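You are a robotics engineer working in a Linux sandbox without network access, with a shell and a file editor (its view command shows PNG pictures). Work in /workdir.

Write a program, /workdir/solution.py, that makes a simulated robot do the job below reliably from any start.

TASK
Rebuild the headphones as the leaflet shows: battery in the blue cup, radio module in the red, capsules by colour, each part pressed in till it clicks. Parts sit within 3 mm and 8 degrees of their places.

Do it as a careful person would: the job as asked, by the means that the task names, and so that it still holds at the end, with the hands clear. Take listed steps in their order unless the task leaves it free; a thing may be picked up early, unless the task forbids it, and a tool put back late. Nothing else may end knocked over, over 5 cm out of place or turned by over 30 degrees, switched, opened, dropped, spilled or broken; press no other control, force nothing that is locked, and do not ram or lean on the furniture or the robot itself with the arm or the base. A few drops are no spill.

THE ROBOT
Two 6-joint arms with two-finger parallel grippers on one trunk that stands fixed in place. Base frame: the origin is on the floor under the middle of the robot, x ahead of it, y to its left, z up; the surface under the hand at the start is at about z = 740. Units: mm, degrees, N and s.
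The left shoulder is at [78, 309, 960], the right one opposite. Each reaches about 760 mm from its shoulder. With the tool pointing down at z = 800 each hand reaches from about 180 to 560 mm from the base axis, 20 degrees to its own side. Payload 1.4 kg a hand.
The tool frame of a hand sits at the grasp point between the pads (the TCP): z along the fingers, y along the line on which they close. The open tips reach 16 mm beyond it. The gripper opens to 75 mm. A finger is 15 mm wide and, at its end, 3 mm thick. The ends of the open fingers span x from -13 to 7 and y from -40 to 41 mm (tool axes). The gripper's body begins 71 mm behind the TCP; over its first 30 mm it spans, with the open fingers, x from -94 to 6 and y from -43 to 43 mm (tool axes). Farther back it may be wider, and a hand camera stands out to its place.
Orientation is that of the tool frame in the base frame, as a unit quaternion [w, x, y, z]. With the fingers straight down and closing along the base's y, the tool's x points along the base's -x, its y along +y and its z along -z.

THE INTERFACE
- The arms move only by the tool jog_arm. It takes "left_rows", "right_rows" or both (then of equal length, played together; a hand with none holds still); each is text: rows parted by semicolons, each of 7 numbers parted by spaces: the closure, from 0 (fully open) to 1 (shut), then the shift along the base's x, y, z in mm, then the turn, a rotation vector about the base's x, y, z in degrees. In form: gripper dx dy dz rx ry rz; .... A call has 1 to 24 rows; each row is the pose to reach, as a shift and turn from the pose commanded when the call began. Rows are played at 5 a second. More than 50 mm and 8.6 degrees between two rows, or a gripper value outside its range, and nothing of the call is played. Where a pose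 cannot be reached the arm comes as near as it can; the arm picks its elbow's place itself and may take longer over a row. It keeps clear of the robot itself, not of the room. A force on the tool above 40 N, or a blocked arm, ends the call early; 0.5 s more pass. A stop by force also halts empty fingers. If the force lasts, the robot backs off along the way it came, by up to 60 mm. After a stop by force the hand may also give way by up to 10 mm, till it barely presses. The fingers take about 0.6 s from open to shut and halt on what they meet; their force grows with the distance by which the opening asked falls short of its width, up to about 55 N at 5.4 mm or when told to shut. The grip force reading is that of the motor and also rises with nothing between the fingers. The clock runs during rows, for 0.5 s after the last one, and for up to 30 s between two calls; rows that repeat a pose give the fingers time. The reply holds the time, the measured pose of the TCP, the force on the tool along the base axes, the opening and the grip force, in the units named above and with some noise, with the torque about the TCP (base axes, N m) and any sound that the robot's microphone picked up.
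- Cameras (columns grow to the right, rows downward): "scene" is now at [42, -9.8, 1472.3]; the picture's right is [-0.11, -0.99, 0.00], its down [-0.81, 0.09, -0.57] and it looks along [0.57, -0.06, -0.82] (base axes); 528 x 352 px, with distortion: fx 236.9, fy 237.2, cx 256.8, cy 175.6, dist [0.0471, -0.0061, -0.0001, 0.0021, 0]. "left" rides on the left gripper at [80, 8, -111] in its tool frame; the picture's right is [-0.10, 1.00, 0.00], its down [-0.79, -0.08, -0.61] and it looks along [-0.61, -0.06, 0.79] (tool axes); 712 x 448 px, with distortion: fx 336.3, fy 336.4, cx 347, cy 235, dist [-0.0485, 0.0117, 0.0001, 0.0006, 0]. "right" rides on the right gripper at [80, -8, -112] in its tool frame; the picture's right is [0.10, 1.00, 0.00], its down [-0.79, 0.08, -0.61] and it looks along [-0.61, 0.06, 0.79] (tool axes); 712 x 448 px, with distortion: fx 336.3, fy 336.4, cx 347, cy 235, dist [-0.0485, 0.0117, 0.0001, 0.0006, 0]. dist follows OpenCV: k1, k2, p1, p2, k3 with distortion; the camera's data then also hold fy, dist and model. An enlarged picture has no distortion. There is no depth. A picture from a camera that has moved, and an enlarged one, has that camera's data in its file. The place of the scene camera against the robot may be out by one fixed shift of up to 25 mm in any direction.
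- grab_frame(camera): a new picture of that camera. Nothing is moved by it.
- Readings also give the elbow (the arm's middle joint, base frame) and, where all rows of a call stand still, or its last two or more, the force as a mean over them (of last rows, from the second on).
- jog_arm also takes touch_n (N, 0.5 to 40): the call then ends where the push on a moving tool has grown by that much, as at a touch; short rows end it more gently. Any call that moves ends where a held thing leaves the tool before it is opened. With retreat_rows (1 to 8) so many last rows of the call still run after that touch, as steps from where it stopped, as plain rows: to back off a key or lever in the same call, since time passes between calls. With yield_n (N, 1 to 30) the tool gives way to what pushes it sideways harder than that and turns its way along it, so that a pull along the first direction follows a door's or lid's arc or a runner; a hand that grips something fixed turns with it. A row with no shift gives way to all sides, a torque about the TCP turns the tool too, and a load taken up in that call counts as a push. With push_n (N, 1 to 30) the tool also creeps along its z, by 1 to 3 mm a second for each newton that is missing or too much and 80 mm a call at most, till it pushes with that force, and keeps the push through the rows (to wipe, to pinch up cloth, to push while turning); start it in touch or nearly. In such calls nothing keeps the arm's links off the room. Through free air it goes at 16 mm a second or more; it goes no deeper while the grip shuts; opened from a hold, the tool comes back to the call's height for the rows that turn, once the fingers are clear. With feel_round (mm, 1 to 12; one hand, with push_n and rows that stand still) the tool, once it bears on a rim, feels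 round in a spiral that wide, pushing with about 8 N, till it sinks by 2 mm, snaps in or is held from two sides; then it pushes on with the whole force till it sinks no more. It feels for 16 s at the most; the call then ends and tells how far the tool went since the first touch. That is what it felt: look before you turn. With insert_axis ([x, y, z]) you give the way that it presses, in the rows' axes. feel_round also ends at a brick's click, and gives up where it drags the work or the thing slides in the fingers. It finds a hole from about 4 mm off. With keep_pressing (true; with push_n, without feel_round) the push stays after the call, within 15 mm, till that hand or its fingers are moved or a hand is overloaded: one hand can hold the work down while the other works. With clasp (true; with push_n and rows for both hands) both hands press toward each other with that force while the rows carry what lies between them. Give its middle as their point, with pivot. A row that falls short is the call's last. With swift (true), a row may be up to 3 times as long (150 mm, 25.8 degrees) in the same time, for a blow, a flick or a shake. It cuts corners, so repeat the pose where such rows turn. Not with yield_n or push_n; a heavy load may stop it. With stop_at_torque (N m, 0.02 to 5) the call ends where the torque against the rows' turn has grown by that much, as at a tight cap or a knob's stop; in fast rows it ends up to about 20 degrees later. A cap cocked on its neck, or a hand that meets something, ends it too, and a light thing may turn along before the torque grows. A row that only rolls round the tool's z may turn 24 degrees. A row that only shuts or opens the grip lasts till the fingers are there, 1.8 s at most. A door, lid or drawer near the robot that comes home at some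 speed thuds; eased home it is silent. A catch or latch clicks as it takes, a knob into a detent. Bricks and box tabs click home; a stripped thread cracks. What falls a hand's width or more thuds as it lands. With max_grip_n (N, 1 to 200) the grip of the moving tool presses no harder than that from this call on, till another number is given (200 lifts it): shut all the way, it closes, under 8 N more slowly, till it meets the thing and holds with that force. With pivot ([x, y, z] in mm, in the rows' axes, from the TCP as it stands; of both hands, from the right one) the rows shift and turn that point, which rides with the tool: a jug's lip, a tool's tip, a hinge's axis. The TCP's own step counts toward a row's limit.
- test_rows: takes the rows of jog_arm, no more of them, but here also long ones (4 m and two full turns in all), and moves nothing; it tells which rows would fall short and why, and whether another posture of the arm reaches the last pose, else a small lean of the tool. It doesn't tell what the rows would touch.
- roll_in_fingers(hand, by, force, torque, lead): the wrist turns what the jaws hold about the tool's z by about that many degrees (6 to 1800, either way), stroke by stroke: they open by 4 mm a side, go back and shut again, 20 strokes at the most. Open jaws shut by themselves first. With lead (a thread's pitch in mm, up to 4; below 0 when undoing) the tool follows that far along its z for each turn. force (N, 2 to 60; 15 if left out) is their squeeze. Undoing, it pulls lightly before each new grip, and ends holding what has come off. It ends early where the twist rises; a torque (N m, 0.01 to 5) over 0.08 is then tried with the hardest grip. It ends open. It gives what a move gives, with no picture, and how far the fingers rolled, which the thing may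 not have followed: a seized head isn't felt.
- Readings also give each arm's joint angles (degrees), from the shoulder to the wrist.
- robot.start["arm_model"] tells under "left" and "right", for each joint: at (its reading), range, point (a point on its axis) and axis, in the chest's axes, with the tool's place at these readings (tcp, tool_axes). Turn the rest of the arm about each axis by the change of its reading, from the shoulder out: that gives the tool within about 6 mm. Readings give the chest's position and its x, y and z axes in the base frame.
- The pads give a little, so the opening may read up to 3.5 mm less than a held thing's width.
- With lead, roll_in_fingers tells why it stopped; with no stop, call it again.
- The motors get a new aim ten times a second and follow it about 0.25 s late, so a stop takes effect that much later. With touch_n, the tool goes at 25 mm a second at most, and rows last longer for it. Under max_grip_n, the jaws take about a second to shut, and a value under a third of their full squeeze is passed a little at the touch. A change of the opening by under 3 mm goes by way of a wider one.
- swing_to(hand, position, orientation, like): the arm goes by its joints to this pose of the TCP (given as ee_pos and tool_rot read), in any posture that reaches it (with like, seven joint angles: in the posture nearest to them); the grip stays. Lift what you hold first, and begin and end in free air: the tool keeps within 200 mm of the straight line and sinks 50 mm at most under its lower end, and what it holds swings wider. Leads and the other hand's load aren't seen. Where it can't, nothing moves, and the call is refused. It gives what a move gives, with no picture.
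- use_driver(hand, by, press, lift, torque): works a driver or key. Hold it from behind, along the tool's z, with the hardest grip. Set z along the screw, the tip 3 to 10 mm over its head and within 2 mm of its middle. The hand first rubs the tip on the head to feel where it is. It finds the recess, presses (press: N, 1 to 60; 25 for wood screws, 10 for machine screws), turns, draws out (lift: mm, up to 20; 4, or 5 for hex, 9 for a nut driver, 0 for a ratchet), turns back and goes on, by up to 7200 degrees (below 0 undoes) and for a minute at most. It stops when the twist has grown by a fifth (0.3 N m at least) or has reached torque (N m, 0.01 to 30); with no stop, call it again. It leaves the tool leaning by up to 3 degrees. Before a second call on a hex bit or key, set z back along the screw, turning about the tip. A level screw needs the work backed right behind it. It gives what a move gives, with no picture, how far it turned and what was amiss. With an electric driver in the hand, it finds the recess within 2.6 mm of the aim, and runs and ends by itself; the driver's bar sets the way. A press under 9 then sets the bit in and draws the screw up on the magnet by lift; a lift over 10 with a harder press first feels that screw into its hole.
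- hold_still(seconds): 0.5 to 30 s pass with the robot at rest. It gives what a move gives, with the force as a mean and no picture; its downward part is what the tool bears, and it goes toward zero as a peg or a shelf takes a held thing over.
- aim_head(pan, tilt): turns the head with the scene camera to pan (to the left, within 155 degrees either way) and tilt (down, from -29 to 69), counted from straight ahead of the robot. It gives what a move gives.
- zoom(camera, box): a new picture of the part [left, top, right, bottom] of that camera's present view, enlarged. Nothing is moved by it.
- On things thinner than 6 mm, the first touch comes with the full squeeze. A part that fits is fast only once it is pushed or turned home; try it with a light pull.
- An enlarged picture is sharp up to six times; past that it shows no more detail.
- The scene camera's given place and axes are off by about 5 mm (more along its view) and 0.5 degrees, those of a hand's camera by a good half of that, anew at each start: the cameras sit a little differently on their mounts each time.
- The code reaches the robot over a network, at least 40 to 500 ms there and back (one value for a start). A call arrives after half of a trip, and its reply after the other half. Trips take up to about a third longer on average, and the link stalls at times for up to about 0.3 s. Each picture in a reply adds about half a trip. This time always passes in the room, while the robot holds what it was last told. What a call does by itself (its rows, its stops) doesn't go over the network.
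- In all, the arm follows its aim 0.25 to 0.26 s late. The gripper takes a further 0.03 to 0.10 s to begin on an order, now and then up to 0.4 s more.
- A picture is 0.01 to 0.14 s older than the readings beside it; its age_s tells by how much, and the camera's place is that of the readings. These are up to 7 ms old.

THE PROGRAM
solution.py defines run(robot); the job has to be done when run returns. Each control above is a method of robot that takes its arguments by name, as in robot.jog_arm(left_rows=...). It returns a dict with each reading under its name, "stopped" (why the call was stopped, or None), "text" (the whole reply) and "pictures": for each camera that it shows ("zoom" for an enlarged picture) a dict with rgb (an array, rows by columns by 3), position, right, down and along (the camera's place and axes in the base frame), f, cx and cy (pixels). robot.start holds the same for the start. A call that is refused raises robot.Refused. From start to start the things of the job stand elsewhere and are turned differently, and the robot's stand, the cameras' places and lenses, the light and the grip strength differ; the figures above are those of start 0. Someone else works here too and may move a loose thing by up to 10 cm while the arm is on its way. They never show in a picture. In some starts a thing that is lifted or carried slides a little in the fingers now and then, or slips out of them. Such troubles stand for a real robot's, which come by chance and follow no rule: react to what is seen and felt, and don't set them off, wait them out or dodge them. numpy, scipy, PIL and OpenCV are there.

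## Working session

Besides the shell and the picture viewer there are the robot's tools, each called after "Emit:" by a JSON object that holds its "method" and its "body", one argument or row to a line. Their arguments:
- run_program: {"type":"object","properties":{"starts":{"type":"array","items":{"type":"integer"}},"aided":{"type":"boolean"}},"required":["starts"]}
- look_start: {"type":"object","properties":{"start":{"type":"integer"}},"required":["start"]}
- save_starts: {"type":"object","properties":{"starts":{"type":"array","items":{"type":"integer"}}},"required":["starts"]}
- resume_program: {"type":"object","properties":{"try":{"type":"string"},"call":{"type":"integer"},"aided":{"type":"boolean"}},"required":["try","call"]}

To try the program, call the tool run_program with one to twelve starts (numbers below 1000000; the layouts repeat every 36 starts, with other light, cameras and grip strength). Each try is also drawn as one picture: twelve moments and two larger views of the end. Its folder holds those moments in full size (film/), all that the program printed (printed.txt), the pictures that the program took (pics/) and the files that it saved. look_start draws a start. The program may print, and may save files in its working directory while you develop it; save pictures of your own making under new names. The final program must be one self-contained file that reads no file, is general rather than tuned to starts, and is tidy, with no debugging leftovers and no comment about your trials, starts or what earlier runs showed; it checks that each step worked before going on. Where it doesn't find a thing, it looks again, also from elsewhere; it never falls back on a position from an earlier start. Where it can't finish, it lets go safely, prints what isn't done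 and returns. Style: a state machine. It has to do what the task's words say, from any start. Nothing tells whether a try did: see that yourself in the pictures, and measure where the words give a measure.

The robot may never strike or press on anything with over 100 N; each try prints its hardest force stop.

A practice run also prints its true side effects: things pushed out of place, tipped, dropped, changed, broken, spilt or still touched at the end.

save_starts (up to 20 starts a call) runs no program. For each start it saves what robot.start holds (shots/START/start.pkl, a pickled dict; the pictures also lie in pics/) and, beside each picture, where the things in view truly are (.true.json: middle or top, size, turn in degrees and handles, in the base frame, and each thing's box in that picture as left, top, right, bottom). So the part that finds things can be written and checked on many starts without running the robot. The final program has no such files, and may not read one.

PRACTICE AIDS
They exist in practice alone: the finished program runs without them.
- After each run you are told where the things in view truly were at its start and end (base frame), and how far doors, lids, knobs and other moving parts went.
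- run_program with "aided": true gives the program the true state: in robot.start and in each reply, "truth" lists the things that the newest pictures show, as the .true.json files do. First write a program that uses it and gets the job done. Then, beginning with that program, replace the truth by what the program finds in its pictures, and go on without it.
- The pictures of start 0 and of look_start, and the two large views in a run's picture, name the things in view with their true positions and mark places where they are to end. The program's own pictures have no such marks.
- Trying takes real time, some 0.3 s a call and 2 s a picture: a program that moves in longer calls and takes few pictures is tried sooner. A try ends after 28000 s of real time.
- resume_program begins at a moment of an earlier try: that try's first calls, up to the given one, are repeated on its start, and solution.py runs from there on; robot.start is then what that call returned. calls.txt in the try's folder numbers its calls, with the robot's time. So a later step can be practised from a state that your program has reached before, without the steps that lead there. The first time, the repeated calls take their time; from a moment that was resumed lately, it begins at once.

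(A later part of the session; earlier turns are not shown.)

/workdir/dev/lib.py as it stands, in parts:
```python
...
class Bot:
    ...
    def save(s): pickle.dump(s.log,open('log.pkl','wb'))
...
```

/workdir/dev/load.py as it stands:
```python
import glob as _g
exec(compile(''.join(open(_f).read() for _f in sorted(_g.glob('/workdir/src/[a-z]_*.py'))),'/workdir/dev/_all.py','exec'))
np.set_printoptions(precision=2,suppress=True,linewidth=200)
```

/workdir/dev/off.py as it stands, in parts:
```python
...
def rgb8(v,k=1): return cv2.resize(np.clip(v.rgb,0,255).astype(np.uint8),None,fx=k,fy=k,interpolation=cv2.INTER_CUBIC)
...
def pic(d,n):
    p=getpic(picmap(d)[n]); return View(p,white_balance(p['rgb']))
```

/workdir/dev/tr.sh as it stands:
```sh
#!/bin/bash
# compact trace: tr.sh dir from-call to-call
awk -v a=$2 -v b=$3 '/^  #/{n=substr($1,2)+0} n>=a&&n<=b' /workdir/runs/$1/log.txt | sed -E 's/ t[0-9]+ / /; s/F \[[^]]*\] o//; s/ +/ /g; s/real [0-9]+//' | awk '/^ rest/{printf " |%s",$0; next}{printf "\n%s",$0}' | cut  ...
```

```bash
cd /workdir; grep -B7 -m3 "neighbour moved" runs/030_start57/log.txt | cut -c1-150; echo; grep -B6 -m3 "neighbour moved" runs/030_start39/log.txt | cut -c1-150;  echo; grep -B6 -m2 "neighbour moved" runs/030_start51/log.txt | cut -c1-150
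```

```text
    around frame False at [523.2 -81.1 740. ] -87.3 cpu 0.0
    around baffle ring False at [474.8 104.1 740. ] -2.5 cpu 0.0
  #43 t87 l n4 [0.47 3.7 -2.2 -25.3 0.1 -0.6 -0.3]  [559.2, 65.9, 780.4] F [1.3, -1.0, 0.2] o 40.0  
  #45 grab_frame left
    confirm battery True share 1.00 n 72 chi 1 [-0.4 -0.3 -0.3  0.1 -0.1 -0.1] at [566.4  64.6 740. ] 29.4
    around frame True at [458.8 -31.4 740. ] -167.9 cpu 0.8
    around baffle ring True at [474.9 103.8 740. ] -2.4 cpu 0.0
    NOTE neighbour moved
--
    around frame False at [458.8 -31.4 740. ] -167.9 cpu 0.0
    around baffle ring False at [474.8 103.8 740. ] -2.3 cpu 0.0
  #50 t96 l n4 [0.47 -1.9 0.8 -24.1 0.4 0.7 -0.3]  [560.1, 66.9, 778.8] F [0.0, 0.4, 0.0] o 40.0  
  #52 grab_frame left
    confirm battery True share 1.00 n 72 chi 0 [ 0.  -0.1  0.   0.1  0.  -0.1] at [566.4  64.7 740. ] 29.4
    around frame True at [481.  -67.3 740. ] -128.8 cpu 0.8
    around baffle ring True at [474.9 103.8 740. ] -2.4 cpu 0.0
    NOTE neighbour moved
--
  #54 t104 l n19 [0.31 13.8 2.3 -45.4 -3.5 4.6 -90.3]  [564.7, 73.6, 806.1] F [-1.9, 0.5, 1.3] o 51.9  
    travel [ 1.8  0.7  0.5 -0.7  0.8  0.1]
  #56 grab_frame left
    confirm battery True share 1.00 n 72 chi 0 [-0.2 -0.  -0.   0.   0.  -0. ] at [566.5  64.7 740. ] 29.4
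    around frame True at [523.5 -81.1 740. ] -87.3 cpu 0.6
    around baffle ring False at [474.9 103.8 740. ] -2.4 cpu 0.0
    around ear pad True at [613.2 162.  740. ] -9.0 cpu 0.0
    NOTE neighbour moved

  #87 grab_frame right
    confirm radio module True share 0.81 n 58 chi 0 [ 0.5  0.2  0.3 -0.  -0.  -0. ] at [ 515.1 -155.1  740. ] -17.6
    around ear pad False at [ 696.  -178.3  740. ] -2.3 cpu 0.0
    around frame True at [ 441.5 -114.1  740. ] 35.3 cpu 1.1
    around red capsule False at [ 372.7 -226.   740. ] -1.1 cpu 0.1
    around cushion False at [ 395.6 -112.4  740. ] 46.7 cpu 0.3
    NOTE neighbour moved
--
    travel [-2.6  4.  -6.2 -0.2  0.1  1.2]
  #185 grab_frame right
    confirm radio module True share 0.82 n 59 chi 0 [ 0.  -0.4 -0.1 -0.   0.   0. ] at [ 514.2 -157.6  740. ] -17.2
    around frame True at [457.3 -25.4 740. ] -57.0 cpu 0.6
    around baffle ring False at [ 481.2 -247.3  740. ] -2.9 cpu 0.0
    around red capsule False at [ 373.1 -225.6  740. ] -1.0 cpu 0.0
    NOTE neighbour moved
--
  #189 grab_frame right
    confirm radio module True share 0.81 n 58 chi 0 [-0.   0.3  0.  -0.  -0.   0.1] at [ 514.  -157.7  740. ] -17.1
    around ear pad False at [ 696.4 -177.6  740. ] -1.6 cpu 0.0
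    around frame True at [ 435.6 -107.5  740. ] 27.5 cpu 0.6
    around red capsule False at [ 373.1 -225.6  740. ] -1.0 cpu 0.0
    around cushion False at [ 395.9 -112.   740. ] 46.8 cpu 0.3
    NOTE neighbour moved

  #69 t110 r n4 [0.47 -1.6 -1.2 -25.2 -0.4 0.5 -0.5]  [486.1, -231.5, 783.2] F [3.0, 1.1, -0.5] o 40.0  
  #71 grab_frame right
    confirm radio module True share 0.90 n 65 chi 0 [ 0.3 -0.2  0.1  0.   0.  -0.1] at [ 487.2 -230.6  740. ] -12.9
    around frame True at [ 403.9 -176.6  740. ] 40.6 cpu 0.5
    around baffle ring False at [ 394.8 -248.5  740. ] 0.3 cpu 0.0
    around ear pad False at [ 598.1 -305.3  740. ] -29.2 cpu 0.0
    NOTE neighbour moved
--
    travel [ 0.4  0.4  1.  -0.1  0.2 -0.2]
  #75 grab_frame right
    confirm radio module True share 0.94 n 68 chi 0 [ 0.1 -0.4 -0.1 -0.   0.  -0.1] at [ 487.1 -230.5  740. ] -13.0
    around frame True at [ 398.8 -169.9  740. ] 32.9 cpu 0.5
    around baffle ring False at [ 394.8 -248.5  740. ] 0.3 cpu 0.0
    around ear pad False at [ 598.1 -305.3  740. ] -29.2 cpu 0.0
    NOTE neighbour moved
```

```bash
cd /workdir; dev/tr.sh 030_start54 78 122 200 | cut -c1-185; dev/tr.sh 030_start53 118 165 200 | grep -v around | cut -c1-170
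```

```text
 #78 grab_frame right
 confirm radio module True share 0.83 n 60 chi 2 [ 0. -0.9 -0.7 -0.1 -0.1 0.3] at [ 416.5 -160.1 740. ] -20.0
 around frame False at [526.9 -3.2 740. ] -38.5 cpu 0.0
 around baffle ring False at [ 544.2 -267. 740. ] 1.0 cpu 0.0
 around red capsule False at [ 428.1 -233.3 740. ] 0.4 cpu 0.1
 #79 r n3 [0.31 -0.8 -3.6 -23.2 0.2 0.2 -0.1] [415.7, -172.9, 783.7] 51.8 
 #81 grab_frame right
 confirm radio module True share 0.83 n 60 chi 0 [ 0.1 -0.2 0.1 -0.1 -0.1 0.1] at [ 416.5 -160.1 740. ] -19.9
 around frame False at [526.9 -3.2 740. ] -38.5 cpu 0.0
 around baffle ring False at [ 544.2 -267. 740. ] 1.0 cpu 0.0
 around red capsule True at [ 427.9 -233.2 740. ] 6.3 cpu 0.0
STATE grasp 
 #82 r n6 [0.31 0.5 -0.9 -22.8 -0.0 -0.3 0.1] [416.3, -172.8, 759.8] 51.8 
 #83 r n3 [1.00 0.0 0.0 0.0 0.0 0.0 0.0] [416.1, -173.9, 758.8] 32.7 
STATE lift 
 #84 r n3 [1.00 -0.4 0.3 17.9 0.3 0.2 0.3] [412.2, -174.8, 772.5] 32.7 
 #86 grab_frame right
 held True share 0.61 n 30 change [-0.3 0.2 -0. 0. 0.1 -0.1] vs nominal [-1.5 0.2 -1.6 0. 0.1 -0.1]
STATE carry 
 #87 r n2 [1.00 -3.9 -0.7 26.9 0.0 0.7 0.1] [408.6, -175.5, 800.4] 32.7 
 #88 r n13 [1.00 162.5 120.9 3.8 0.5 -2.0 -19.6] [573.4, -56.2, 808.9] 32.7 
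 travel [ 0.2 5.1 0.2 -0.7 0. -0.4]
STATE align 
 #90 grab_frame right
 confirm frame True share 0.69 n 266 chi 1 [-0.4 -0.4 -0.1 -0. 0.1 0.1] at [526.8 -3.2 740. ] -38.5
 #91 r n9 [1.00 -0.2 4.9 -33.0 -0.6 0.2 -0.3] [573.7, -50.7, 776.1] 32.7 
STATE align 
 #93 grab_frame right
 confirm frame True share 0.61 n 213 chi 2 [-0. -0.1 0.3 0.1 0.1 0.1] at [526.9 -3.2 740. ] -38.4
STATE insert 
 #94 r n1 [1.00 -0.3 -0.1 -2.0 0.0 0.0 0.0] [574.9, -49.8, 776.1] 32.7  | rest [-1.7 -0.9 -9.7 -0. -0. 0.4] lag [2. 1.5 2.2]
 #95 r n1 [1.00 -1.0 -0.5 -2.0 0.0 0.0 0.0] [573.3, -50.2, 773.3] 32.7  | rest [-0.1 -0.5 -7. 0.2 -0.2 0.3] lag [1.4 1.7 1.4]
 #96 r n1 [1.00 -0.1 -0.3 -2.0 0.0 0.0 0.0] [572.7, -50.6, 771.3] 32.7  | rest [ 0.5 -0.2 -5. 0.2 -0.3 0.4] lag [0.9 1.6 1.4]
 #97 r n1 [1.00 0.3 -0.1 -2.0 0.0 0.0 0.0] [572.5, -50.5, 768.8] 32.7  | rest [ 0.8 -0.4 -2.5 0.2 -0.4 0.3] lag [0.4 1.8 0.9]
 #98 r n1 [1.00 0.5 -0.2 -2.0 0.0 0.0 0.0] [572.8, -50.6, 767.5] 32.7  | rest [ 0.6 -0.4 -1.2 0.2 -0.4 0.2] lag [0.2 1.9 1.6]
 #99 r n1 [1.00 0.3 -0.3 -2.0 0.0 0.0 0.0] [573.1, -50.9, 767.3] 32.7  | rest [ 0.5 -0.5 -0.9 0.2 -0.4 0.2] lag [0.1 1.9 3.4]
 #100 r n1 [1.00 0.3 -0.3 -2.0 0.0 0.0 0.0] [573.1, -50.8, 767.3] 32.7  | rest [ 0.4 -0.5 -0.9 0.2 -0.4 0.2] lag [-0.1 2.3 5.4]
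 #101 r n1 [1.00 0.3 -0.3 -2.0 0.0 0.0 0.0] [574.6, -51.1, 766.5] 32.7 ['heard: snap'] | rest [-0.8 -0.7 -0.1 0.1 -0.1 0.3] lag [1.1 2.2 6.6]
 #102 r n3 [0.31 0.0 0.0 0.0 0.0 0.0 0.0] [575.9, -50.2, 766.7] 51.6 ['heard: pop']
 #103 r n6 [0.31 2.6 2.5 51.8 0.1 -0.5 -0.4] [575.5, -50.8, 803.0] 51.6 
STATE inspect 
 #105 grab_frame right
 confirm radio module True share 0.78 n 56 chi 2 [ 0.7 1.4 1.5 -1.4 0.1 -0.2] at [576.9 -42.1 745.4] -38.6
 confirm frame True share 0.65 n 256 chi 1 [0.5 1.1 0.1 0.1 0. 0.4] at [527.2 -3. 740. ] -38.1
 CLICKED False off [ 0.2 -0.1 1.4 -1.5 0.1 -0.5]
 TRUTH bare headphone frame [560.0, 32.0, 753.0] -38.0 0 [740.0, 766.0] [ 0. 56. 13.]
 TRUTH radio module [575.0, -51.0, 752.0] 141.0 0 [745.0, 758.0] [62.9 -0.2 12. ]
STATE plan 
STATE approach  right radio module 34 pitch 32 red 
 #106 r n4 [0.31 -0.5 0.1 46.2 -0.5 0.9 -0.3] [574.7, -50.0, 849.5] 51.6 
 #107 r n7 [0.31 -0.2 0.8 -42.4 -0.7 0.5 0.7] [576.7, -47.9, 818.7] 51.6 
 travel [-1.5 -1.8 -3.5 -0.2 0.2 0.5]
 #109 grab_frame right
 confirm radio module True share 0.81 n 58 chi 0 [-0.1 -0.4 0.1 0.3 0.1 0. ] at [576.8 -42.2 745.6] -38.6
 around frame False at [527.3 -3. 740. ] -38.1 cpu 0.0
 around cushion False at [461.9 -61.3 740. ] 111.5 cpu 0.2
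 #110 r n4 [0.31 -1.9 -1.6 -25.6 -0.1 0.1 0.6] [574.8, -48.5, 793.2] 51.6 
 #112 grab_frame right
 confirm radio module True share 0.74 n 53 chi 1 [-0.6 0. 0.1 -0.2 -0. 0. ] at [576.8 -42.2 745.6] -38.6
 around frame False at [527.3 -2.9 740. ] -38.1 cpu 0.0
 around cushion False at [461.9 -61.3 740. ] 111.5 cpu 0.3
STATE grasp 
 #113 r n6 [0.31 0.4 -0.8 -22.4 0.1 -0.1 0.2] [574.5, -49.2, 769.7] 51.6 
 #114 r n3 [1.00 0.0 0.0 0.0 0.0 0.0 0.0] [575.0, -50.6, 768.0] 32.6 ['heard: snap']
STATE lift 
 #115 r n3 [1.00 -0.2 -0.6 17.4 -0.6 0.1 0.1] [572.1, -52.5, 772.2] 32.6 
 #117 grab_frame right
 held False share 0.36 n 16 change [0. 0. 0. 0. 0. 0.] vs nominal [-1.4 0. -1.9 0. 0. 0. ]
STATE carry 
 #118 r n2 [1.00 -3.0 -1.6 21.4 -0.9 0.9 -0.0] [564.2, -58.5, 788.3] 32.6 
 #119 r n6 [1.00 3.2 1.4 -0.2 2.1 -1.7 0.0] [568.8, -56.4, 790.8] 32.6 
 travel [ 6.7 4.5 18.6 2.5 -1.7 0. ]
STATE align 
 #121 grab_frame right
 confirm frame False share 0.07 n 26 chi -1 [ 2.8 -1.4 -0.7 0.2 0.1 -0.5] at [527.3 -2.9 740. ] -38.1
 confirm frame False share 0.19 n 67 chi -1 [-2.7 -7.4 -1.1 0.7 0.1 0. ] at [527.3 -2.9 740. ] -38.1
 search frame False at [527.3 -2.9 740. ] -38.1 cpu 0.0
STATE put_back 
STATE carry 
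 #122 r n2 [1.00 0.0 -0.0 18.6 0.0 0.0 0.0] [567.9, -58.0, 806.3] 32.6 


 #119 grab_frame left
 confirm baffle ring True share 1.00 n 110 chi 2 [-0.2 1. -0.8 0.1 0.2 0. ] at [425.4 287.1 740. ] -1.0
 #120 l n4 [0.39 0.8 0.8 -27.1 0.2 0.3 0.3] [435.6, 249.0, 786.2] 45.7 
 #122 grab_frame left
 confirm baffle ring True share 1.00 n 106 chi 2 [ 0.1 0.9 0. 0. -0.1 0. ] at [425.3 287.1 740. ] -0.7
STATE grasp 
 #123 l n6 [0.39 -0.4 1.0 -21.4 0.1 0.3 0.5] [434.7, 249.7, 766.1] 45.7 
 #124 l n3 [1.00 0.0 0.0 0.0 0.0 0.0 0.0] [435.0, 250.2, 766.1] 25.0 
STATE lift 
 #125 l n4 [1.00 0.4 0.4 19.7 -0.0 0.1 -0.2] [433.8, 251.1, 779.3] 25.0 
 #127 grab_frame left
 held True share 1.00 n 101 change [-0.6 -0.5 -0.1 0. -0.2 0.2] vs nominal [-0.9 -0.5 1.3 0. -0.2 0.2]
STATE carry 
 #128 l n2 [1.00 -1.3 0.5 26.9 0.1 0.7 -0.0] [431.2, 251.7, 805.7] 25.0 
 #129 l n20 [1.00 -44.7 -267.4 4.8 0.5 -2.7 -98.4] [389.1, -15.1, 814.8] 25.0 
 travel [-1.2 -2.8 3.1 0. 0.3 -0.6]
STATE align 
 #131 grab_frame left
 confirm frame True share 0.91 n 139 chi 1 [-0.6 -0.1 -0.5 -0.1 0.3 0. ] at [477. -9. 740.] 1.0
 #132 l n4 [1.00 -1.5 -2.8 -13.1 -0.1 0.6 -0.6] [388.6, -19.0, 805.2] 25.0 
 #133 l n1 [1.00 -0.7 0.7 -2.3 0.1 0.2 0.1] [387.0, -18.0, 800.9] 25.0 
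STATE align 
 #135 grab_frame left
 confirm frame True share 0.91 n 107 chi 1 [-0.4 -0.3 -0. 0.1 0. 0. ] at [477. -9. 740.] 1.0
STATE insert 
 #136 l n1 [1.00 -0.1 -0.2 -2.0 0.0 0.0 0.0] [387.7, -18.5, 801.0] 25.0  | rest [-0.5 0.1 -8.2 0. -0.3 0.3] lag [ 0.9 -1.1 3.5]
 #137 l n1 [1.00 -0.3 0.1 -2.0 0.0 0.0 0.0] [387.1, -17.8, 798.5] 25.0  | rest [ 0.2 -0.4 -5.8 -0.1 -0.4 0.1] lag [ 0.6 -0.5 3. ]
 #138 l n1 [1.00 0.1 -0.3 -2.0 0.0 0.0 0.0] [387.4, -18.0, 796.5] 25.0  | rest [-0.1 -0.2 -3.8 0. -0.3 0.3] lag [ 0.8 -0.4 3. ]
 #139 l n1 [1.00 -0.1 -0.1 -2.0 0.0 0.0 0.0] [386.9, -18.6, 794.0] 25.0  | rest [ 0.3 0.1 -1.3 -0.1 -0.4 0.3] lag [ 0.3 -0.9 2.5]
 #140 l n1 [1.00 0.2 0.1 -2.0 0.0 0.0 0.0] [387.6, -18.8, 792.4] 25.0  | rest [-0.3 0.5 0.3 0. -0.3 0.3] lag [ 0.9 -1.1 2.9]
 #141 l n1 [1.00 -0.2 0.3 -2.0 0.0 0.0 0.0] [388.3, -19.3, 791.9] 25.0 ['heard: snap'] | rest [-0.9 1. 0.9 0.2 -0.1 0.3] lag [ 1.8 -1.9 4.4]
 #142 l n3 [0.39 0.0 0.0 0.0 0.0 0.0 0.0] [387.7, -18.9, 790.6] 46.0 
 #143 l n5 [0.39 1.3 -0.6 48.2 -0.1 -0.1 -0.3] [386.9, -16.3, 830.3] 46.0 
STATE inspect 
 #145 grab_frame left
 confirm baffle ring True share 1.00 n 108 chi 0 [ 0.9 0.5 -0.7 -0.1 0.1 0. ] at [414.2 -10.7 761.4] -99.0
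 confirm frame True share 0.93 n 116 chi 9 [ 0.4 -4.6 0.3 -0.1 0.1 2.9] at [477.4 -13. 740. ] 4.0
 CLICKED True off [-6.8 -0.9 -1. 0.1 0.2 -2.9]
 TRUTH bare headphone frame [484.0, 39.0, 753.0] 0.0 0 [740.0, 766.0] [ 0. 56. 13.]
 TRUTH baffle ring [422.0, -17.0, 769.0] -111.0 0 [761.0, 777.0] [-62. 0. 29.]
STATE plan 
STATE approach  right baffle ring 27.5 pitch 0 blue 
 #146 l n6 [0.39 -1.0 1.6 80.4 0.6 0.5 -0.3] [386.8, -15.7, 917.3] 46.0 
 #147 l n24 [0.39 -125.4 538.1 26.4 -0.1 -0.6 144.7] [261.9, 521.9, 941.4] 46.0 
 #148 l n3 [0.39 0.0 0.0 0.0 -0.0 0.0 0.0] [262.1, 521.4, 941.6] 46.0 
 travel [-1.2 0.7 0.8 0.3 -0. 0.9]
 #149 r n17 [0.39 150.0 267.3 -128.2 0.3 -0.3 43.4] [403.1, -253.4, 813.9] 45.3 
 travel [ 0.3 2.1 -3.6 -0.2 0.3 0.4]
 #151 grab_frame right
 confirm baffle ring True share 1.00 n 110 chi 3 [ 2.5 -2. -0.3 -0.3 0. 0. ] at [ 401.6 -217.9 740. ] -1.3
 #152 r n4 [0.39 2.7 0.5 -25.6 -0.5 0.3 0.5] [403.5, -252.4, 786.8] 45.3 
 #154 grab_frame right
 confirm baffle ring True share 1.00 n 104 chi 1 [-0.3 0.8 0.2 0.1 0.1 0. ] at [ 401.6 -217.9 740. ] -1.2
STATE grasp 
 #155 r n6 [0.39 1.9 -0.1 -21.4 0.0 -0.3 0.3] [406.7, -252.5, 766.8] 45.3 
 #156 r n3 [1.00 0.0 0.0 0.0 0.0 0.0 0.0] [406.8, -252.5, 765.9] 24.7 
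STATE lift 
 #157 r n4 [1.00 -0.8 0.4 19.0 0.3 0.3 -0.3] [402.8, -252.5, 778.8] 24.7 
 #159 grab_frame right
 held True share 1.00 n 99 change [-2.2 -0.7 -0.1 0.1 0.1 0.8] vs nominal [-1.1 -0.7 0.6 0.1 0.1 0.8]
STATE carry 
 #160 r n3 [1.00 -4.0 -0.1 37.4 -0.1 0.9 0.1] [398.6, -252.7, 816.5] 24.7 
 #161 r n13 [1.00 19.9 199.4 0.9 -0.1 -1.2 5.2] [421.1, -51.7, 822.3] 24.7 
 travel [ 1.2 -0.9 1.8 -0.2 -0.1 0.1]
STATE align 
 #163 grab_frame right
 confirm frame False share 0.48 n 107 chi -1 [ 1.7 1.2 -0.1 0.7 0.4 -1.2] at [477.4 -13. 740. ] 4.0
 confirm frame False share 0.65 n 142 chi -1 [ 0.5 3.5 0.1 -0.1 -0.1 -3.3] at [477.4 -13. 740. ] 4.0
 search frame True at [596.6 20.6 740. ] -152.3 cpu 0.6
STATE put_back 
STATE carry 
 #164 r n13 [1.00 -16.5 -200.1 0.8 -0.1 0.1 -5.1] [403.3, -250.5, 820.7] 24.7 
 travel [ 1.6 -2.9 2.5 0.4 -0.6 -0.2]
STATE set_down 
 #165 r n5 [1.00 -0.1 0.0 -28.9 -0.0 0.0 0.0] [404.8, -251.4, 796.5] 24.7 
```

```bash
cd /workdir; dev/tr.sh 030_start47 338 384 200 | grep -v "around\|rest" | cut -c1-190; echo ------; dev/tr.sh 030_start41 352 364 200 | grep -v "around\|rest" | cut -c1-260
```

```text
 #339 grab_frame right
 confirm cushion True share 0.96 n 69 chi 1 [-0.2 0.4 0. -0.1 0.1 0.2] at [394.5 -72. 740. ] 3.2
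 confirm frame True share 0.72 n 147 chi 20 [-2.4 -0.1 -0.2 -0.4 -0.3 0.3] at [ 579.6 -262.6 740. ] 21.7
 #340 r n3 [0.46 -1.1 2.3 -20.2 0.6 0.2 -0.0] [397.3, -79.2, 788.3] 41.1 
 #342 grab_frame right
 confirm cushion True share 0.97 n 70 chi 1 [ 0.1 0.4 0.1 -0. 0.1 0.2] at [394.6 -72. 740. ] 3.3
STATE grasp 
 #343 r n6 [0.46 0.6 -0.1 -23.5 -0.1 0.1 0.3] [399.4, -79.6, 765.3] 41.1 
 #344 r n3 [1.00 0.0 0.0 0.0 0.0 0.0 0.0] [398.6, -79.8, 763.8] 22.1 
STATE lift 
 #345 r n4 [1.00 0.2 -0.2 19.2 0.0 -0.1 -0.3] [395.8, -81.4, 776.9] 22.1 
 #347 grab_frame right
 held True share 0.95 n 36 change [ 0.3 0.1 0. 0. 0.1 -0.1] vs nominal [ 0.5 0.1 -1.3 0. 0.1 -0.1]
STATE carry 
 #348 r n5 [1.00 -2.8 -1.6 62.0 -0.4 0.8 0.1] [393.5, -82.9, 839.1] 22.1 
 #349 r n12 [1.00 136.1 -51.1 0.2 2.7 -0.3 18.3] [523.4, -136.6, 829.9] 22.0 
 travel [ 9. 2.8 16.8 1.4 -2.7 0.2]
STATE align 
 #351 grab_frame right
 held True share 0.76 n 32 change [ 1.6 -0.3 5.3 0.5 -1.5 -0. ] vs nominal [ 2.1 -0.2 4. 0.5 -1.4 -0.1]
 NOTE slid [ 1.6 -0.3 5.3 0.5 -1.5 -0. ]
STATE put_back 
STATE carry 
 #352 r n2 [1.00 -1.1 -0.4 22.1 0.3 -1.2 0.0] [529.3, -132.4, 862.9] 22.0 
 #353 r n12 [1.00 -120.8 56.0 -0.9 -1.1 -0.5 -18.2] [401.2, -84.0, 859.4] 22.0 stopped in row 12 (right hand): the arm was blocked; the commanded pose is now the measured one 
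 travel [-0.5 4.3 -9.1 -0.2 2.1 0.1]
STATE set_down 
 #354 r n11 [1.00 -0.5 0.1 -63.9 -0.0 -0.0 -0.0] [403.2, -82.3, 800.9] 22.0 
 #355 r n3 [1.00 0.0 0.0 -8.0 0.0 0.0 0.0] [408.2, -79.4, 795.7] 22.0 
 #356 r n3 [1.00 0.0 0.0 -8.0 0.0 0.0 0.0] [408.5, -79.8, 787.6] 22.0 
 #357 r n3 [1.00 0.0 0.0 -8.0 0.0 0.0 0.0] [408.4, -80.1, 779.8] 22.0 
 #358 r n3 [1.00 0.0 0.0 -8.0 0.0 0.0 0.0] [408.6, -79.1, 773.2] 22.0 
 #359 r n2 [1.00 0.0 0.0 -6.2 0.0 0.0 0.0] [408.4, -78.9, 773.1] 22.0 
 #360 r n1 [1.00 0.0 0.0 3.8 0.0 0.0 0.0] [408.6, -79.0, 773.4] 22.0 
 #361 r n3 [0.46 0.0 0.0 0.0 0.0 0.0 0.0] [406.7, -80.0, 770.1] 41.3 
 #362 r n6 [0.46 6.4 3.9 53.8 1.0 -1.4 -0.1] [411.7, -77.6, 817.0] 41.3 
STATE review 
 #364 grab_frame right
 confirm cushion True share 0.97 n 70 chi 0 [-1.1 0. 0.1 -0.1 0. -0.1] at [403.8 -70.9 740. ] 3.2
STATE plan 
STATE approach  right cushion 22.8 pitch 10 
 #365 r n3 [0.46 4.7 2.4 38.4 0.4 -0.7 0.0] [417.2, -75.9, 854.8] 41.3 
 #366 r n7 [0.46 -3.9 -1.1 -43.2 -2.0 2.6 -0.0] [415.3, -74.7, 819.1] 41.3 
 travel [-7.8 -3.8 -9.7 -1. 1.4 -0.2]
 #368 grab_frame right
 confirm cushion True share 0.97 n 70 chi 1 [ 0.1 0.5 -0. -0. 0.1 -0. ] at [403.9 -70.6 740. ] 3.1
 #369 r n5 [0.46 -8.1 -3.3 -31.1 -1.1 1.3 -0.2] [408.1, -78.0, 787.2] 41.3 
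 #371 grab_frame right
 confirm cushion True share 0.97 n 70 chi 1 [-0.3 0.7 0. -0.1 0. 0. ] at [404.3 -70.7 740. ] 3.2
STATE grasp 
 #372 r n6 [0.46 -0.9 0.4 -22.4 -0.3 0.1 0.2] [406.2, -77.4, 766.5] 41.3 
 #373 r n3 [1.00 0.0 0.0 0.0 0.0 0.0 0.0] [406.0, -77.3, 765.6] 22.4 
STATE lift 
 #374 r n4 [1.00 -0.1 0.2 20.0 -0.1 0.2 -0.1] [403.0, -79.2, 778.3] 22.4 
 #376 grab_frame right
 held True share 0.95 n 36 change [ 0.5 0.2 0. -0.1 0.1 0.2] vs nominal [-0.8 0.2 0.7 -0.1 0.1 0.2]
STATE carry 
 #377 r n5 [1.00 -3.1 -2.0 62.0 -0.5 0.7 -0.0] [399.3, -80.2, 841.5] 22.4 
 #378 r n12 [1.00 126.2 -52.6 0.0 2.9 -0.4 18.6] [518.7, -134.8, 826.5] 22.4 
 travel [11.5 0.7 22.2 1.9 -3.3 0.3]
STATE align 
 #380 grab_frame right
 confirm frame False share 0.05 n 15 chi -1 [-1.1 -1.2 -0. 0. -0.1 -0.1] at [ 579.1 -262.2 740. ] 21.8
 confirm frame False share 0.20 n 49 chi -1 [-31.5 9.9 -8.6 1.8 1.9 4.3] at [ 579.1 -262.2 740. ] 21.8
 search frame False at [ 579.1 -262.2 740. ] 21.8 cpu 2.9
STATE put_back 
STATE carry 
 #381 r n2 [1.00 0.8 -0.0 21.7 0.7 -1.9 -0.0] [525.1, -132.6, 857.6] 22.4 
 #382 r n12 [1.00 -111.3 54.8 -1.3 -1.0 -2.1 -18.2] [408.5, -83.4, 853.6] 22.4 
 travel [-1.2 4.8 -7.1 0.6 1.6 -0.2]
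STATE set_down 
 #383 r n11 [1.00 -0.5 0.1 -62.3 -0.0 -0.0 -0.0] [418.6, -77.0, 806.4] 22.4 
 #384 r n3 [1.00 0.0 0.0 -8.0 0.0 0.0 0.0] [418.1, -76.2, 797.3] 22.4 

------

 #352 l n6 [0.46 -0.6 0.7 -22.0 0.1 -0.1 0.1] [319.0, -166.1, 780.5] 40.4 
 #353 l n3 [1.00 0.0 0.0 0.0 0.0 0.0 0.0] [317.5, -166.2, 779.7] 22.3 
STATE lift 
 #354 l n4 [1.00 -0.6 -1.4 18.1 -0.2 -0.0 -0.3] [315.3, -165.5, 790.3] 22.3 
 #356 grab_frame left
 held True share 0.95 n 41 change [ 0.1 -0.1 0.1 0.1 0.1 -0.3] vs nominal [ 0.3 -0.1 -1.1 0.1 0.1 -0.3]
STATE carry 
 #357 l n5 [1.00 -2.4 0.2 61.7 0.7 0.3 -0.4] [313.4, -165.2, 850.2] 22.1 
 #358 l n17 [1.00 249.0 205.5 -3.5 -0.2 -1.0 28.1] [560.1, 39.2, 851.7] 22.1 
 travel [ 5.4 3.2 5.8 -0.1 -0.7 0.6]
STATE align 
 #360 grab_frame left
 held True share 0.91 n 39 change [ 0.8 -0.1 1.4 0.3 0.1 0.2] vs nominal [ 1.1 -0.1 0.3 0.4 0.3 -0. ]
 NOTE slid [ 0.8 -0.1 1.4 0.3 0.1 0.2]
 confirm frame False share 0.86 n 222 chi 102 [ 6.7 8.2 0.8 -0.1 -0.3 -0.1] at [411.7 25. 740. ] -82.9
 confirm frame True share 0.88 n 228 chi 2 [ 6.1 9. 1.5 -0.1 -0.2 -0.3] at [419.4 21.9 740. ] -83.4
 #361 l n2 [1.00 13.5 -1.4 0.0 -0.3 -0.4 0.7] [548.1, 45.5, 829.9] 22.1 stopped in row 2 (left hand): the force on the tool passed its limit at 40 N (the readings are from after the stop); the command
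STATE align 
 #363 grab_frame left
 confirm frame True share 0.76 n 228 chi 29 [ 1.2 1.6 2.2 -0.1 -0.1 0.2] at [425.5 18.5 740. ] -82.8
STATE put_back 
STATE carry 
 #364 l n3 [1.00 -4.5 2.3 30.8 -0.4 -0.8 0.0] [552.3, 43.4, 874.0] 22.1 
```

```bash
cd /workdir; dev/tr.sh 030_start39 88 135 200 | grep -v "around" | cut -c1-150 | sed 's/\[1.00 [^]]*\]//' | head -75
```

```text
 #88 r n4 [0.47 0.0 0.0 50.4 0.0 0.0 0.0] [517.0, -146.6, 849.6] 40.3 
 #89 r n7 [0.47 1.7 -4.3 -50.5 -0.4 0.5 -0.7] [520.3, -150.8, 808.6] 40.3 
 travel [-0.6 1.4 -0.3 0. -0.1 0. ]
 #91 grab_frame right
 confirm radio module True share 0.81 n 58 chi 0 [ 0.4 -0.3 0.1 -0. -0. -0. ] at [ 515.2 -155.2 740. ] -17.6
 #92 r n3 [0.47 -0.4 1.3 -22.2 0.1 -0.1 0.0] [520.3, -150.5, 786.2] 40.3 
 #94 grab_frame right
 confirm radio module True share 0.81 n 58 chi 0 [ 0.1 -0.3 -0. -0. 0. -0.1] at [ 515.2 -155.2 740. ] -17.6
STATE grasp 
 #95 r n6 [0.47 -0.5 0.9 -22.9 0.1 -0.1 0.1] [519.8, -148.7, 763.4] 40.3 
 #96 r n3  [519.6, -148.9, 763.1] 20.7 
STATE lift 
 #97 r n4  [515.4, -151.1, 772.5] 20.7 
 #99 grab_frame right
 held True share 0.71 n 27 change [ 0.1 0.2 -0. 0.1 0. -0.5] vs nominal [ 0.6 0.2 -0.4 0.1 0. -0.5]
STATE carry 
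 #100 r n2  [512.1, -153.0, 800.5] 20.7 
 #101 r n13  [498.3, -71.1, 809.0] 20.7 
 travel [-0.6 2.5 2. 0.3 0.1 0.6]
STATE align 
 #103 grab_frame right
 confirm frame False share 0.70 n 126 chi 62 [ 5.1 -26.6 1.1 0.1 -0. 24.5] at [ 439. -110.2 740. ] 31.0
 confirm frame True share 0.69 n 128 chi 1 [ 2.7 -20. 0.9 0. 0. 18.1] at [ 451.1 -126.1 740. ] 49.1
STATE carry 
 #104 r n8  [498.2, -69.9, 811.3] 20.7 
 travel [ 0.1 0.8 0.3 -0.2 -0.2 0.1]
STATE align 
 #106 grab_frame right
 confirm frame True share 0.63 n 126 chi 0 [ 0.4 0.4 -0.1 0.1 -0.1 -0.2] at [ 450.6 -124.8 740. ] 48.4
 #107 r n9  [499.5, -67.0, 780.2] 20.7 
 #108 r n1  [498.1, -68.6, 779.4] 20.7 
STATE align 
 #110 grab_frame right
 confirm frame True share 0.65 n 119 chi 1 [ 0.1 0.5 0.1 0.1 -0.1 -0.1] at [ 449.9 -124.3 740. ] 48.2
STATE insert 
 #111 r n1  [498.0, -68.1, 779.1] 20.7  | rest [ 0.1 -0.3 -10.3 0.1 -0.2 -0.4] lag [0.4 1.8 2.4]
 #112 r n1  [498.4, -68.8, 776.4] 20.7  | rest [-0.1 -0.2 -7.7 0.1 -0.2 -0.5] lag [0.7 1.3 1.7]
 #113 r n1  [498.7, -67.9, 775.4] 20.7  | rest [-0.7 -0.6 -6.7 0. 0. -0.4] lag [1.1 2.3 2.7]
 #114 r n1  [498.7, -68.3, 773.5] 20.7  | rest [-0.6 -0.4 -4.8 0. 0. -0.4] lag [1.5 2.3 2.8]
 #115 r n1  [498.3, -68.4, 772.0] 20.7  | rest [-0.2 -0.2 -3.3 0. 0. -0.4] lag [1.5 2.4 3.3]
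 #116 r n1  [498.3, -68.3, 771.8] 20.7  | rest [-0.1 -0.3 -3.1 0. -0.1 -0.5] lag [1.6 2.7 5.1]
 #117 r n1  [498.3, -68.2, 771.7] 20.7  | rest [-0.1 -0.4 -3. 0. -0.1 -0.5] lag [1.7 3. 7. ]
 #118 r n1  [498.3, -68.3, 771.4] 20.7  | rest [-0.1 -0.3 -2.7 0. -0.1 -0.5] lag [1.7 2.9 8.7]
 #119 r n1  [498.5, -68.3, 771.3] 20.7  | rest [-0.4 -0.3 -2.6 0. 0. -0.5] lag [ 1.9 2.9 10.8]
 #120 r n1  [498.5, -68.3, 771.4] 20.7  | rest [-0.4 -0.4 -2.7 -0. 0. -0.5] lag [ 2.3 3.1 10.9]
 #121 r n18  [499.3, -68.6, 771.6] 20.7  | rest [-1.2 0. -2.7 0.1 0.4 -0.4] lag [ 3.1 2.8 11.1]
 #122 r n1  [499.2, -68.2, 771.8] 20.7  | rest [-1.2 -0.2 -2.9 -0.1 0.6 -0.4] lag [ 4.3 3.2 11.3]
 #123 r n18  [499.5, -67.8, 771.5] 20.7  | rest [-1.5 -0.6 -2.5 -0.1 0.7 -0.3] lag [ 4.6 3.6 11. ]
 #124 r n1  [499.5, -67.8, 771.7] 20.7  | rest [-1.5 -0.5 -2.7 -0.2 0.9 -0.4] lag [ 6.1 4.1 11.2]
 #125 r n18  [499.8, -67.2, 771.3] 20.7  | rest [-1.9 -1.1 -2.2 -0.4 1.2 -0.5] lag [ 6.4 4.7 10.8]
 #126 r n1  [499.9, -66.8, 772.0] 20.7  | rest [-2. -1.4 -2.8 -0.6 1.5 -0.5] lag [ 8.3 6.2 11.5]
 #127 r n18  [498.6, -66.6, 771.3] 20.7  | rest [-0.8 -1.5 -2.2 -0.8 1.4 -0.3] lag [ 7. 6.4 10.8]
 #128 r n2  [499.0, -67.2, 771.2] 20.7  | rest [-0.9 -1.3 -2.1 -0.8 1.4 -0.3] lag [ 7.4 5.8 13.4]
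 #129 r n2  [499.0, -67.2, 770.7] 20.7  | rest [-1. -1.3 -1.6 -0.8 1.4 -0.3] lag [ 7.4 5.8 16.3]
 #130 r n2  [498.8, -66.7, 770.8] 20.7  | rest [-0.9 -1.5 -1.7 -0.8 1.4 -0.3] lag [ 7.2 6.3 20.5]
 #131 r n3  [499.1, -66.5, 770.3] 20.7  | rest [-1.3 -1.7 -1.1 -0.8 1.7 -0.3] lag [ 7.5 6.5 25.1]
 #132 r n3  [499.3, -66.4, 769.6] 20.7  | rest [-1.4 -1.9 -0.4 -0.9 1.6 -0.3] lag [ 7.7 6.6 30.7]
STATE withdraw 
 #133 r n5  [501.5, -65.1, 773.2] 20.7 
 #134 r n5  [500.1, -65.1, 780.0] 20.7 
STATE align 
```

```bash
cd /workdir/dev; python3 - <<'E'
from off import *
d='/workdir/runs/030_start47'
ims=[rgb8(pic(d,n)) for n in (347,351,376,380)]
Image.fromarray(cv2.resize(np.vstack([np.hstack(ims[:2]),np.hstack(ims[2:])]),None,fx=.8,fy=.8,interpolation=cv2.INTER_AREA)).save('/workdir/a.png')
E
grep -n "#349 \|#353 \|#378 " ../runs/030_start47/log.txt | cut -c1-250; ./tr.sh 030_start47 316 338 200 | grep -v "around\|rest" | cut -c1-190
```

```text
602:  #349 t506 r n12 [1.00 136.1 -51.1 0.2 2.7 -0.3 18.3]  [523.4, -136.6, 829.9] F [4.0, 1.0, -1.6] o 22.0  
611:  #353 t513 r n12 [1.00 -120.8 56.0 -0.9 -1.1 -0.5 -18.2]  [401.2, -84.0, 859.4] F [-3.8, -3.1, -1.8] o 22.0 stopped in row 12 (right hand): the arm was blocked; the commanded pose is now the measured one 
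645:  #378 t546 r n12 [1.00 126.2 -52.6 0.0 2.9 -0.4 18.6]  [518.7, -134.8, 826.5] F [10.1, 4.5, -1.9] o 22.4  

 #316 r n14 [0.00 -137.7 102.6 10.5 7.5 21.5 35.2] [354.4, -82.3, 859.6] 74.7 
 travel [-7.9 -0.9 -5.8 -0.9 1.3 1.3]
 #318 grab_frame right
 confirm cushion True share 0.96 n 69 chi 2 [ 0.5 -0.1 0.4 -0.1 -0.1 0.3] at [394.4 -72.1 740. ] 3.2
STATE plan 
STATE approach  right frame 20.2 pitch 10 None [ 71. -171. 0. 0. 0. 118.]
 #320 r n15 [0.49 131.9 27.2 -9.1 -6.2 -4.7 -54.2] [485.7, -51.9, 857.6] 38.9 
 travel [ 1.9 -5.7 -7.7 -0.5 0.5 -0.7]
 #322 grab_frame right
 confirm frame True share 0.70 n 270 chi 13 [-2.6 0.2 0.7 -0.3 -0.1 -0.3] at [507.6 -91.5 740. ] -93.2
 #323 r n4 [0.49 2.2 -2.9 -28.7 -0.6 0.5 -0.9] [486.6, -53.1, 828.3] 38.9 
 #325 grab_frame right
 confirm frame True share 0.73 n 238 chi 3 [-0.3 0.3 0.2 -0.2 0.1 -0.2] at [507.5 -91.2 740. ] -93.2
STATE grasp 
 #326 r n6 [0.49 1.9 -1.1 -21.0 0.3 -0.4 -0.4] [488.3, -55.3, 805.5] 38.9 
 #327 r n3 [1.00 0.0 0.0 0.0 0.0 0.0 0.0] [489.0, -55.3, 805.5] 18.8 
STATE drag 
 #328 r n24 [1.00 -8.8 -138.0 -5.3 4.5 1.6 55.6] [478.4, -189.6, 804.9] 18.8 
 #329 r n24 [1.00 71.0 -105.8 0.7 5.2 0.2 57.6] [545.8, -296.1, 804.8] 18.8 
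 #330 r n2 [1.00 7.6 -5.9 0.1 0.4 -0.0 4.8] [555.7, -304.1, 805.0] 18.8 
 #331 r n3 [0.49 0.0 0.0 0.0 0.0 0.0 0.0] [558.7, -305.3, 801.8] 38.1 
 #332 r n5 [0.49 -0.6 0.5 43.4 -0.2 -0.5 -0.5] [556.5, -306.4, 834.3] 38.1 
STATE review 
 #334 grab_frame right
 confirm frame True share 0.65 n 227 chi 5 [ 5.9 -3.1 1.1 -0.2 -0.2 -2.5] at [ 581.1 -262.8 740. ] 21.3
STATE plan 
STATE approach  right cushion 22.8 pitch 10 
 #335 r n1 [0.46 -8.7 -0.8 8.9 -0.4 0.2 0.0] [546.8, -306.9, 843.7] 41.1 
 #336 r n24 [0.46 -151.0 224.8 -42.9 -5.6 -1.2 -60.7] [399.7, -81.7, 810.9] 41.1 
 #337 r n1 [0.46 0.0 0.0 -2.3 0.0 0.0 0.0] [399.0, -81.9, 808.2] 41.1 
 travel [-0.7 2.1 1.9 0.6 0.2 0. ]
```

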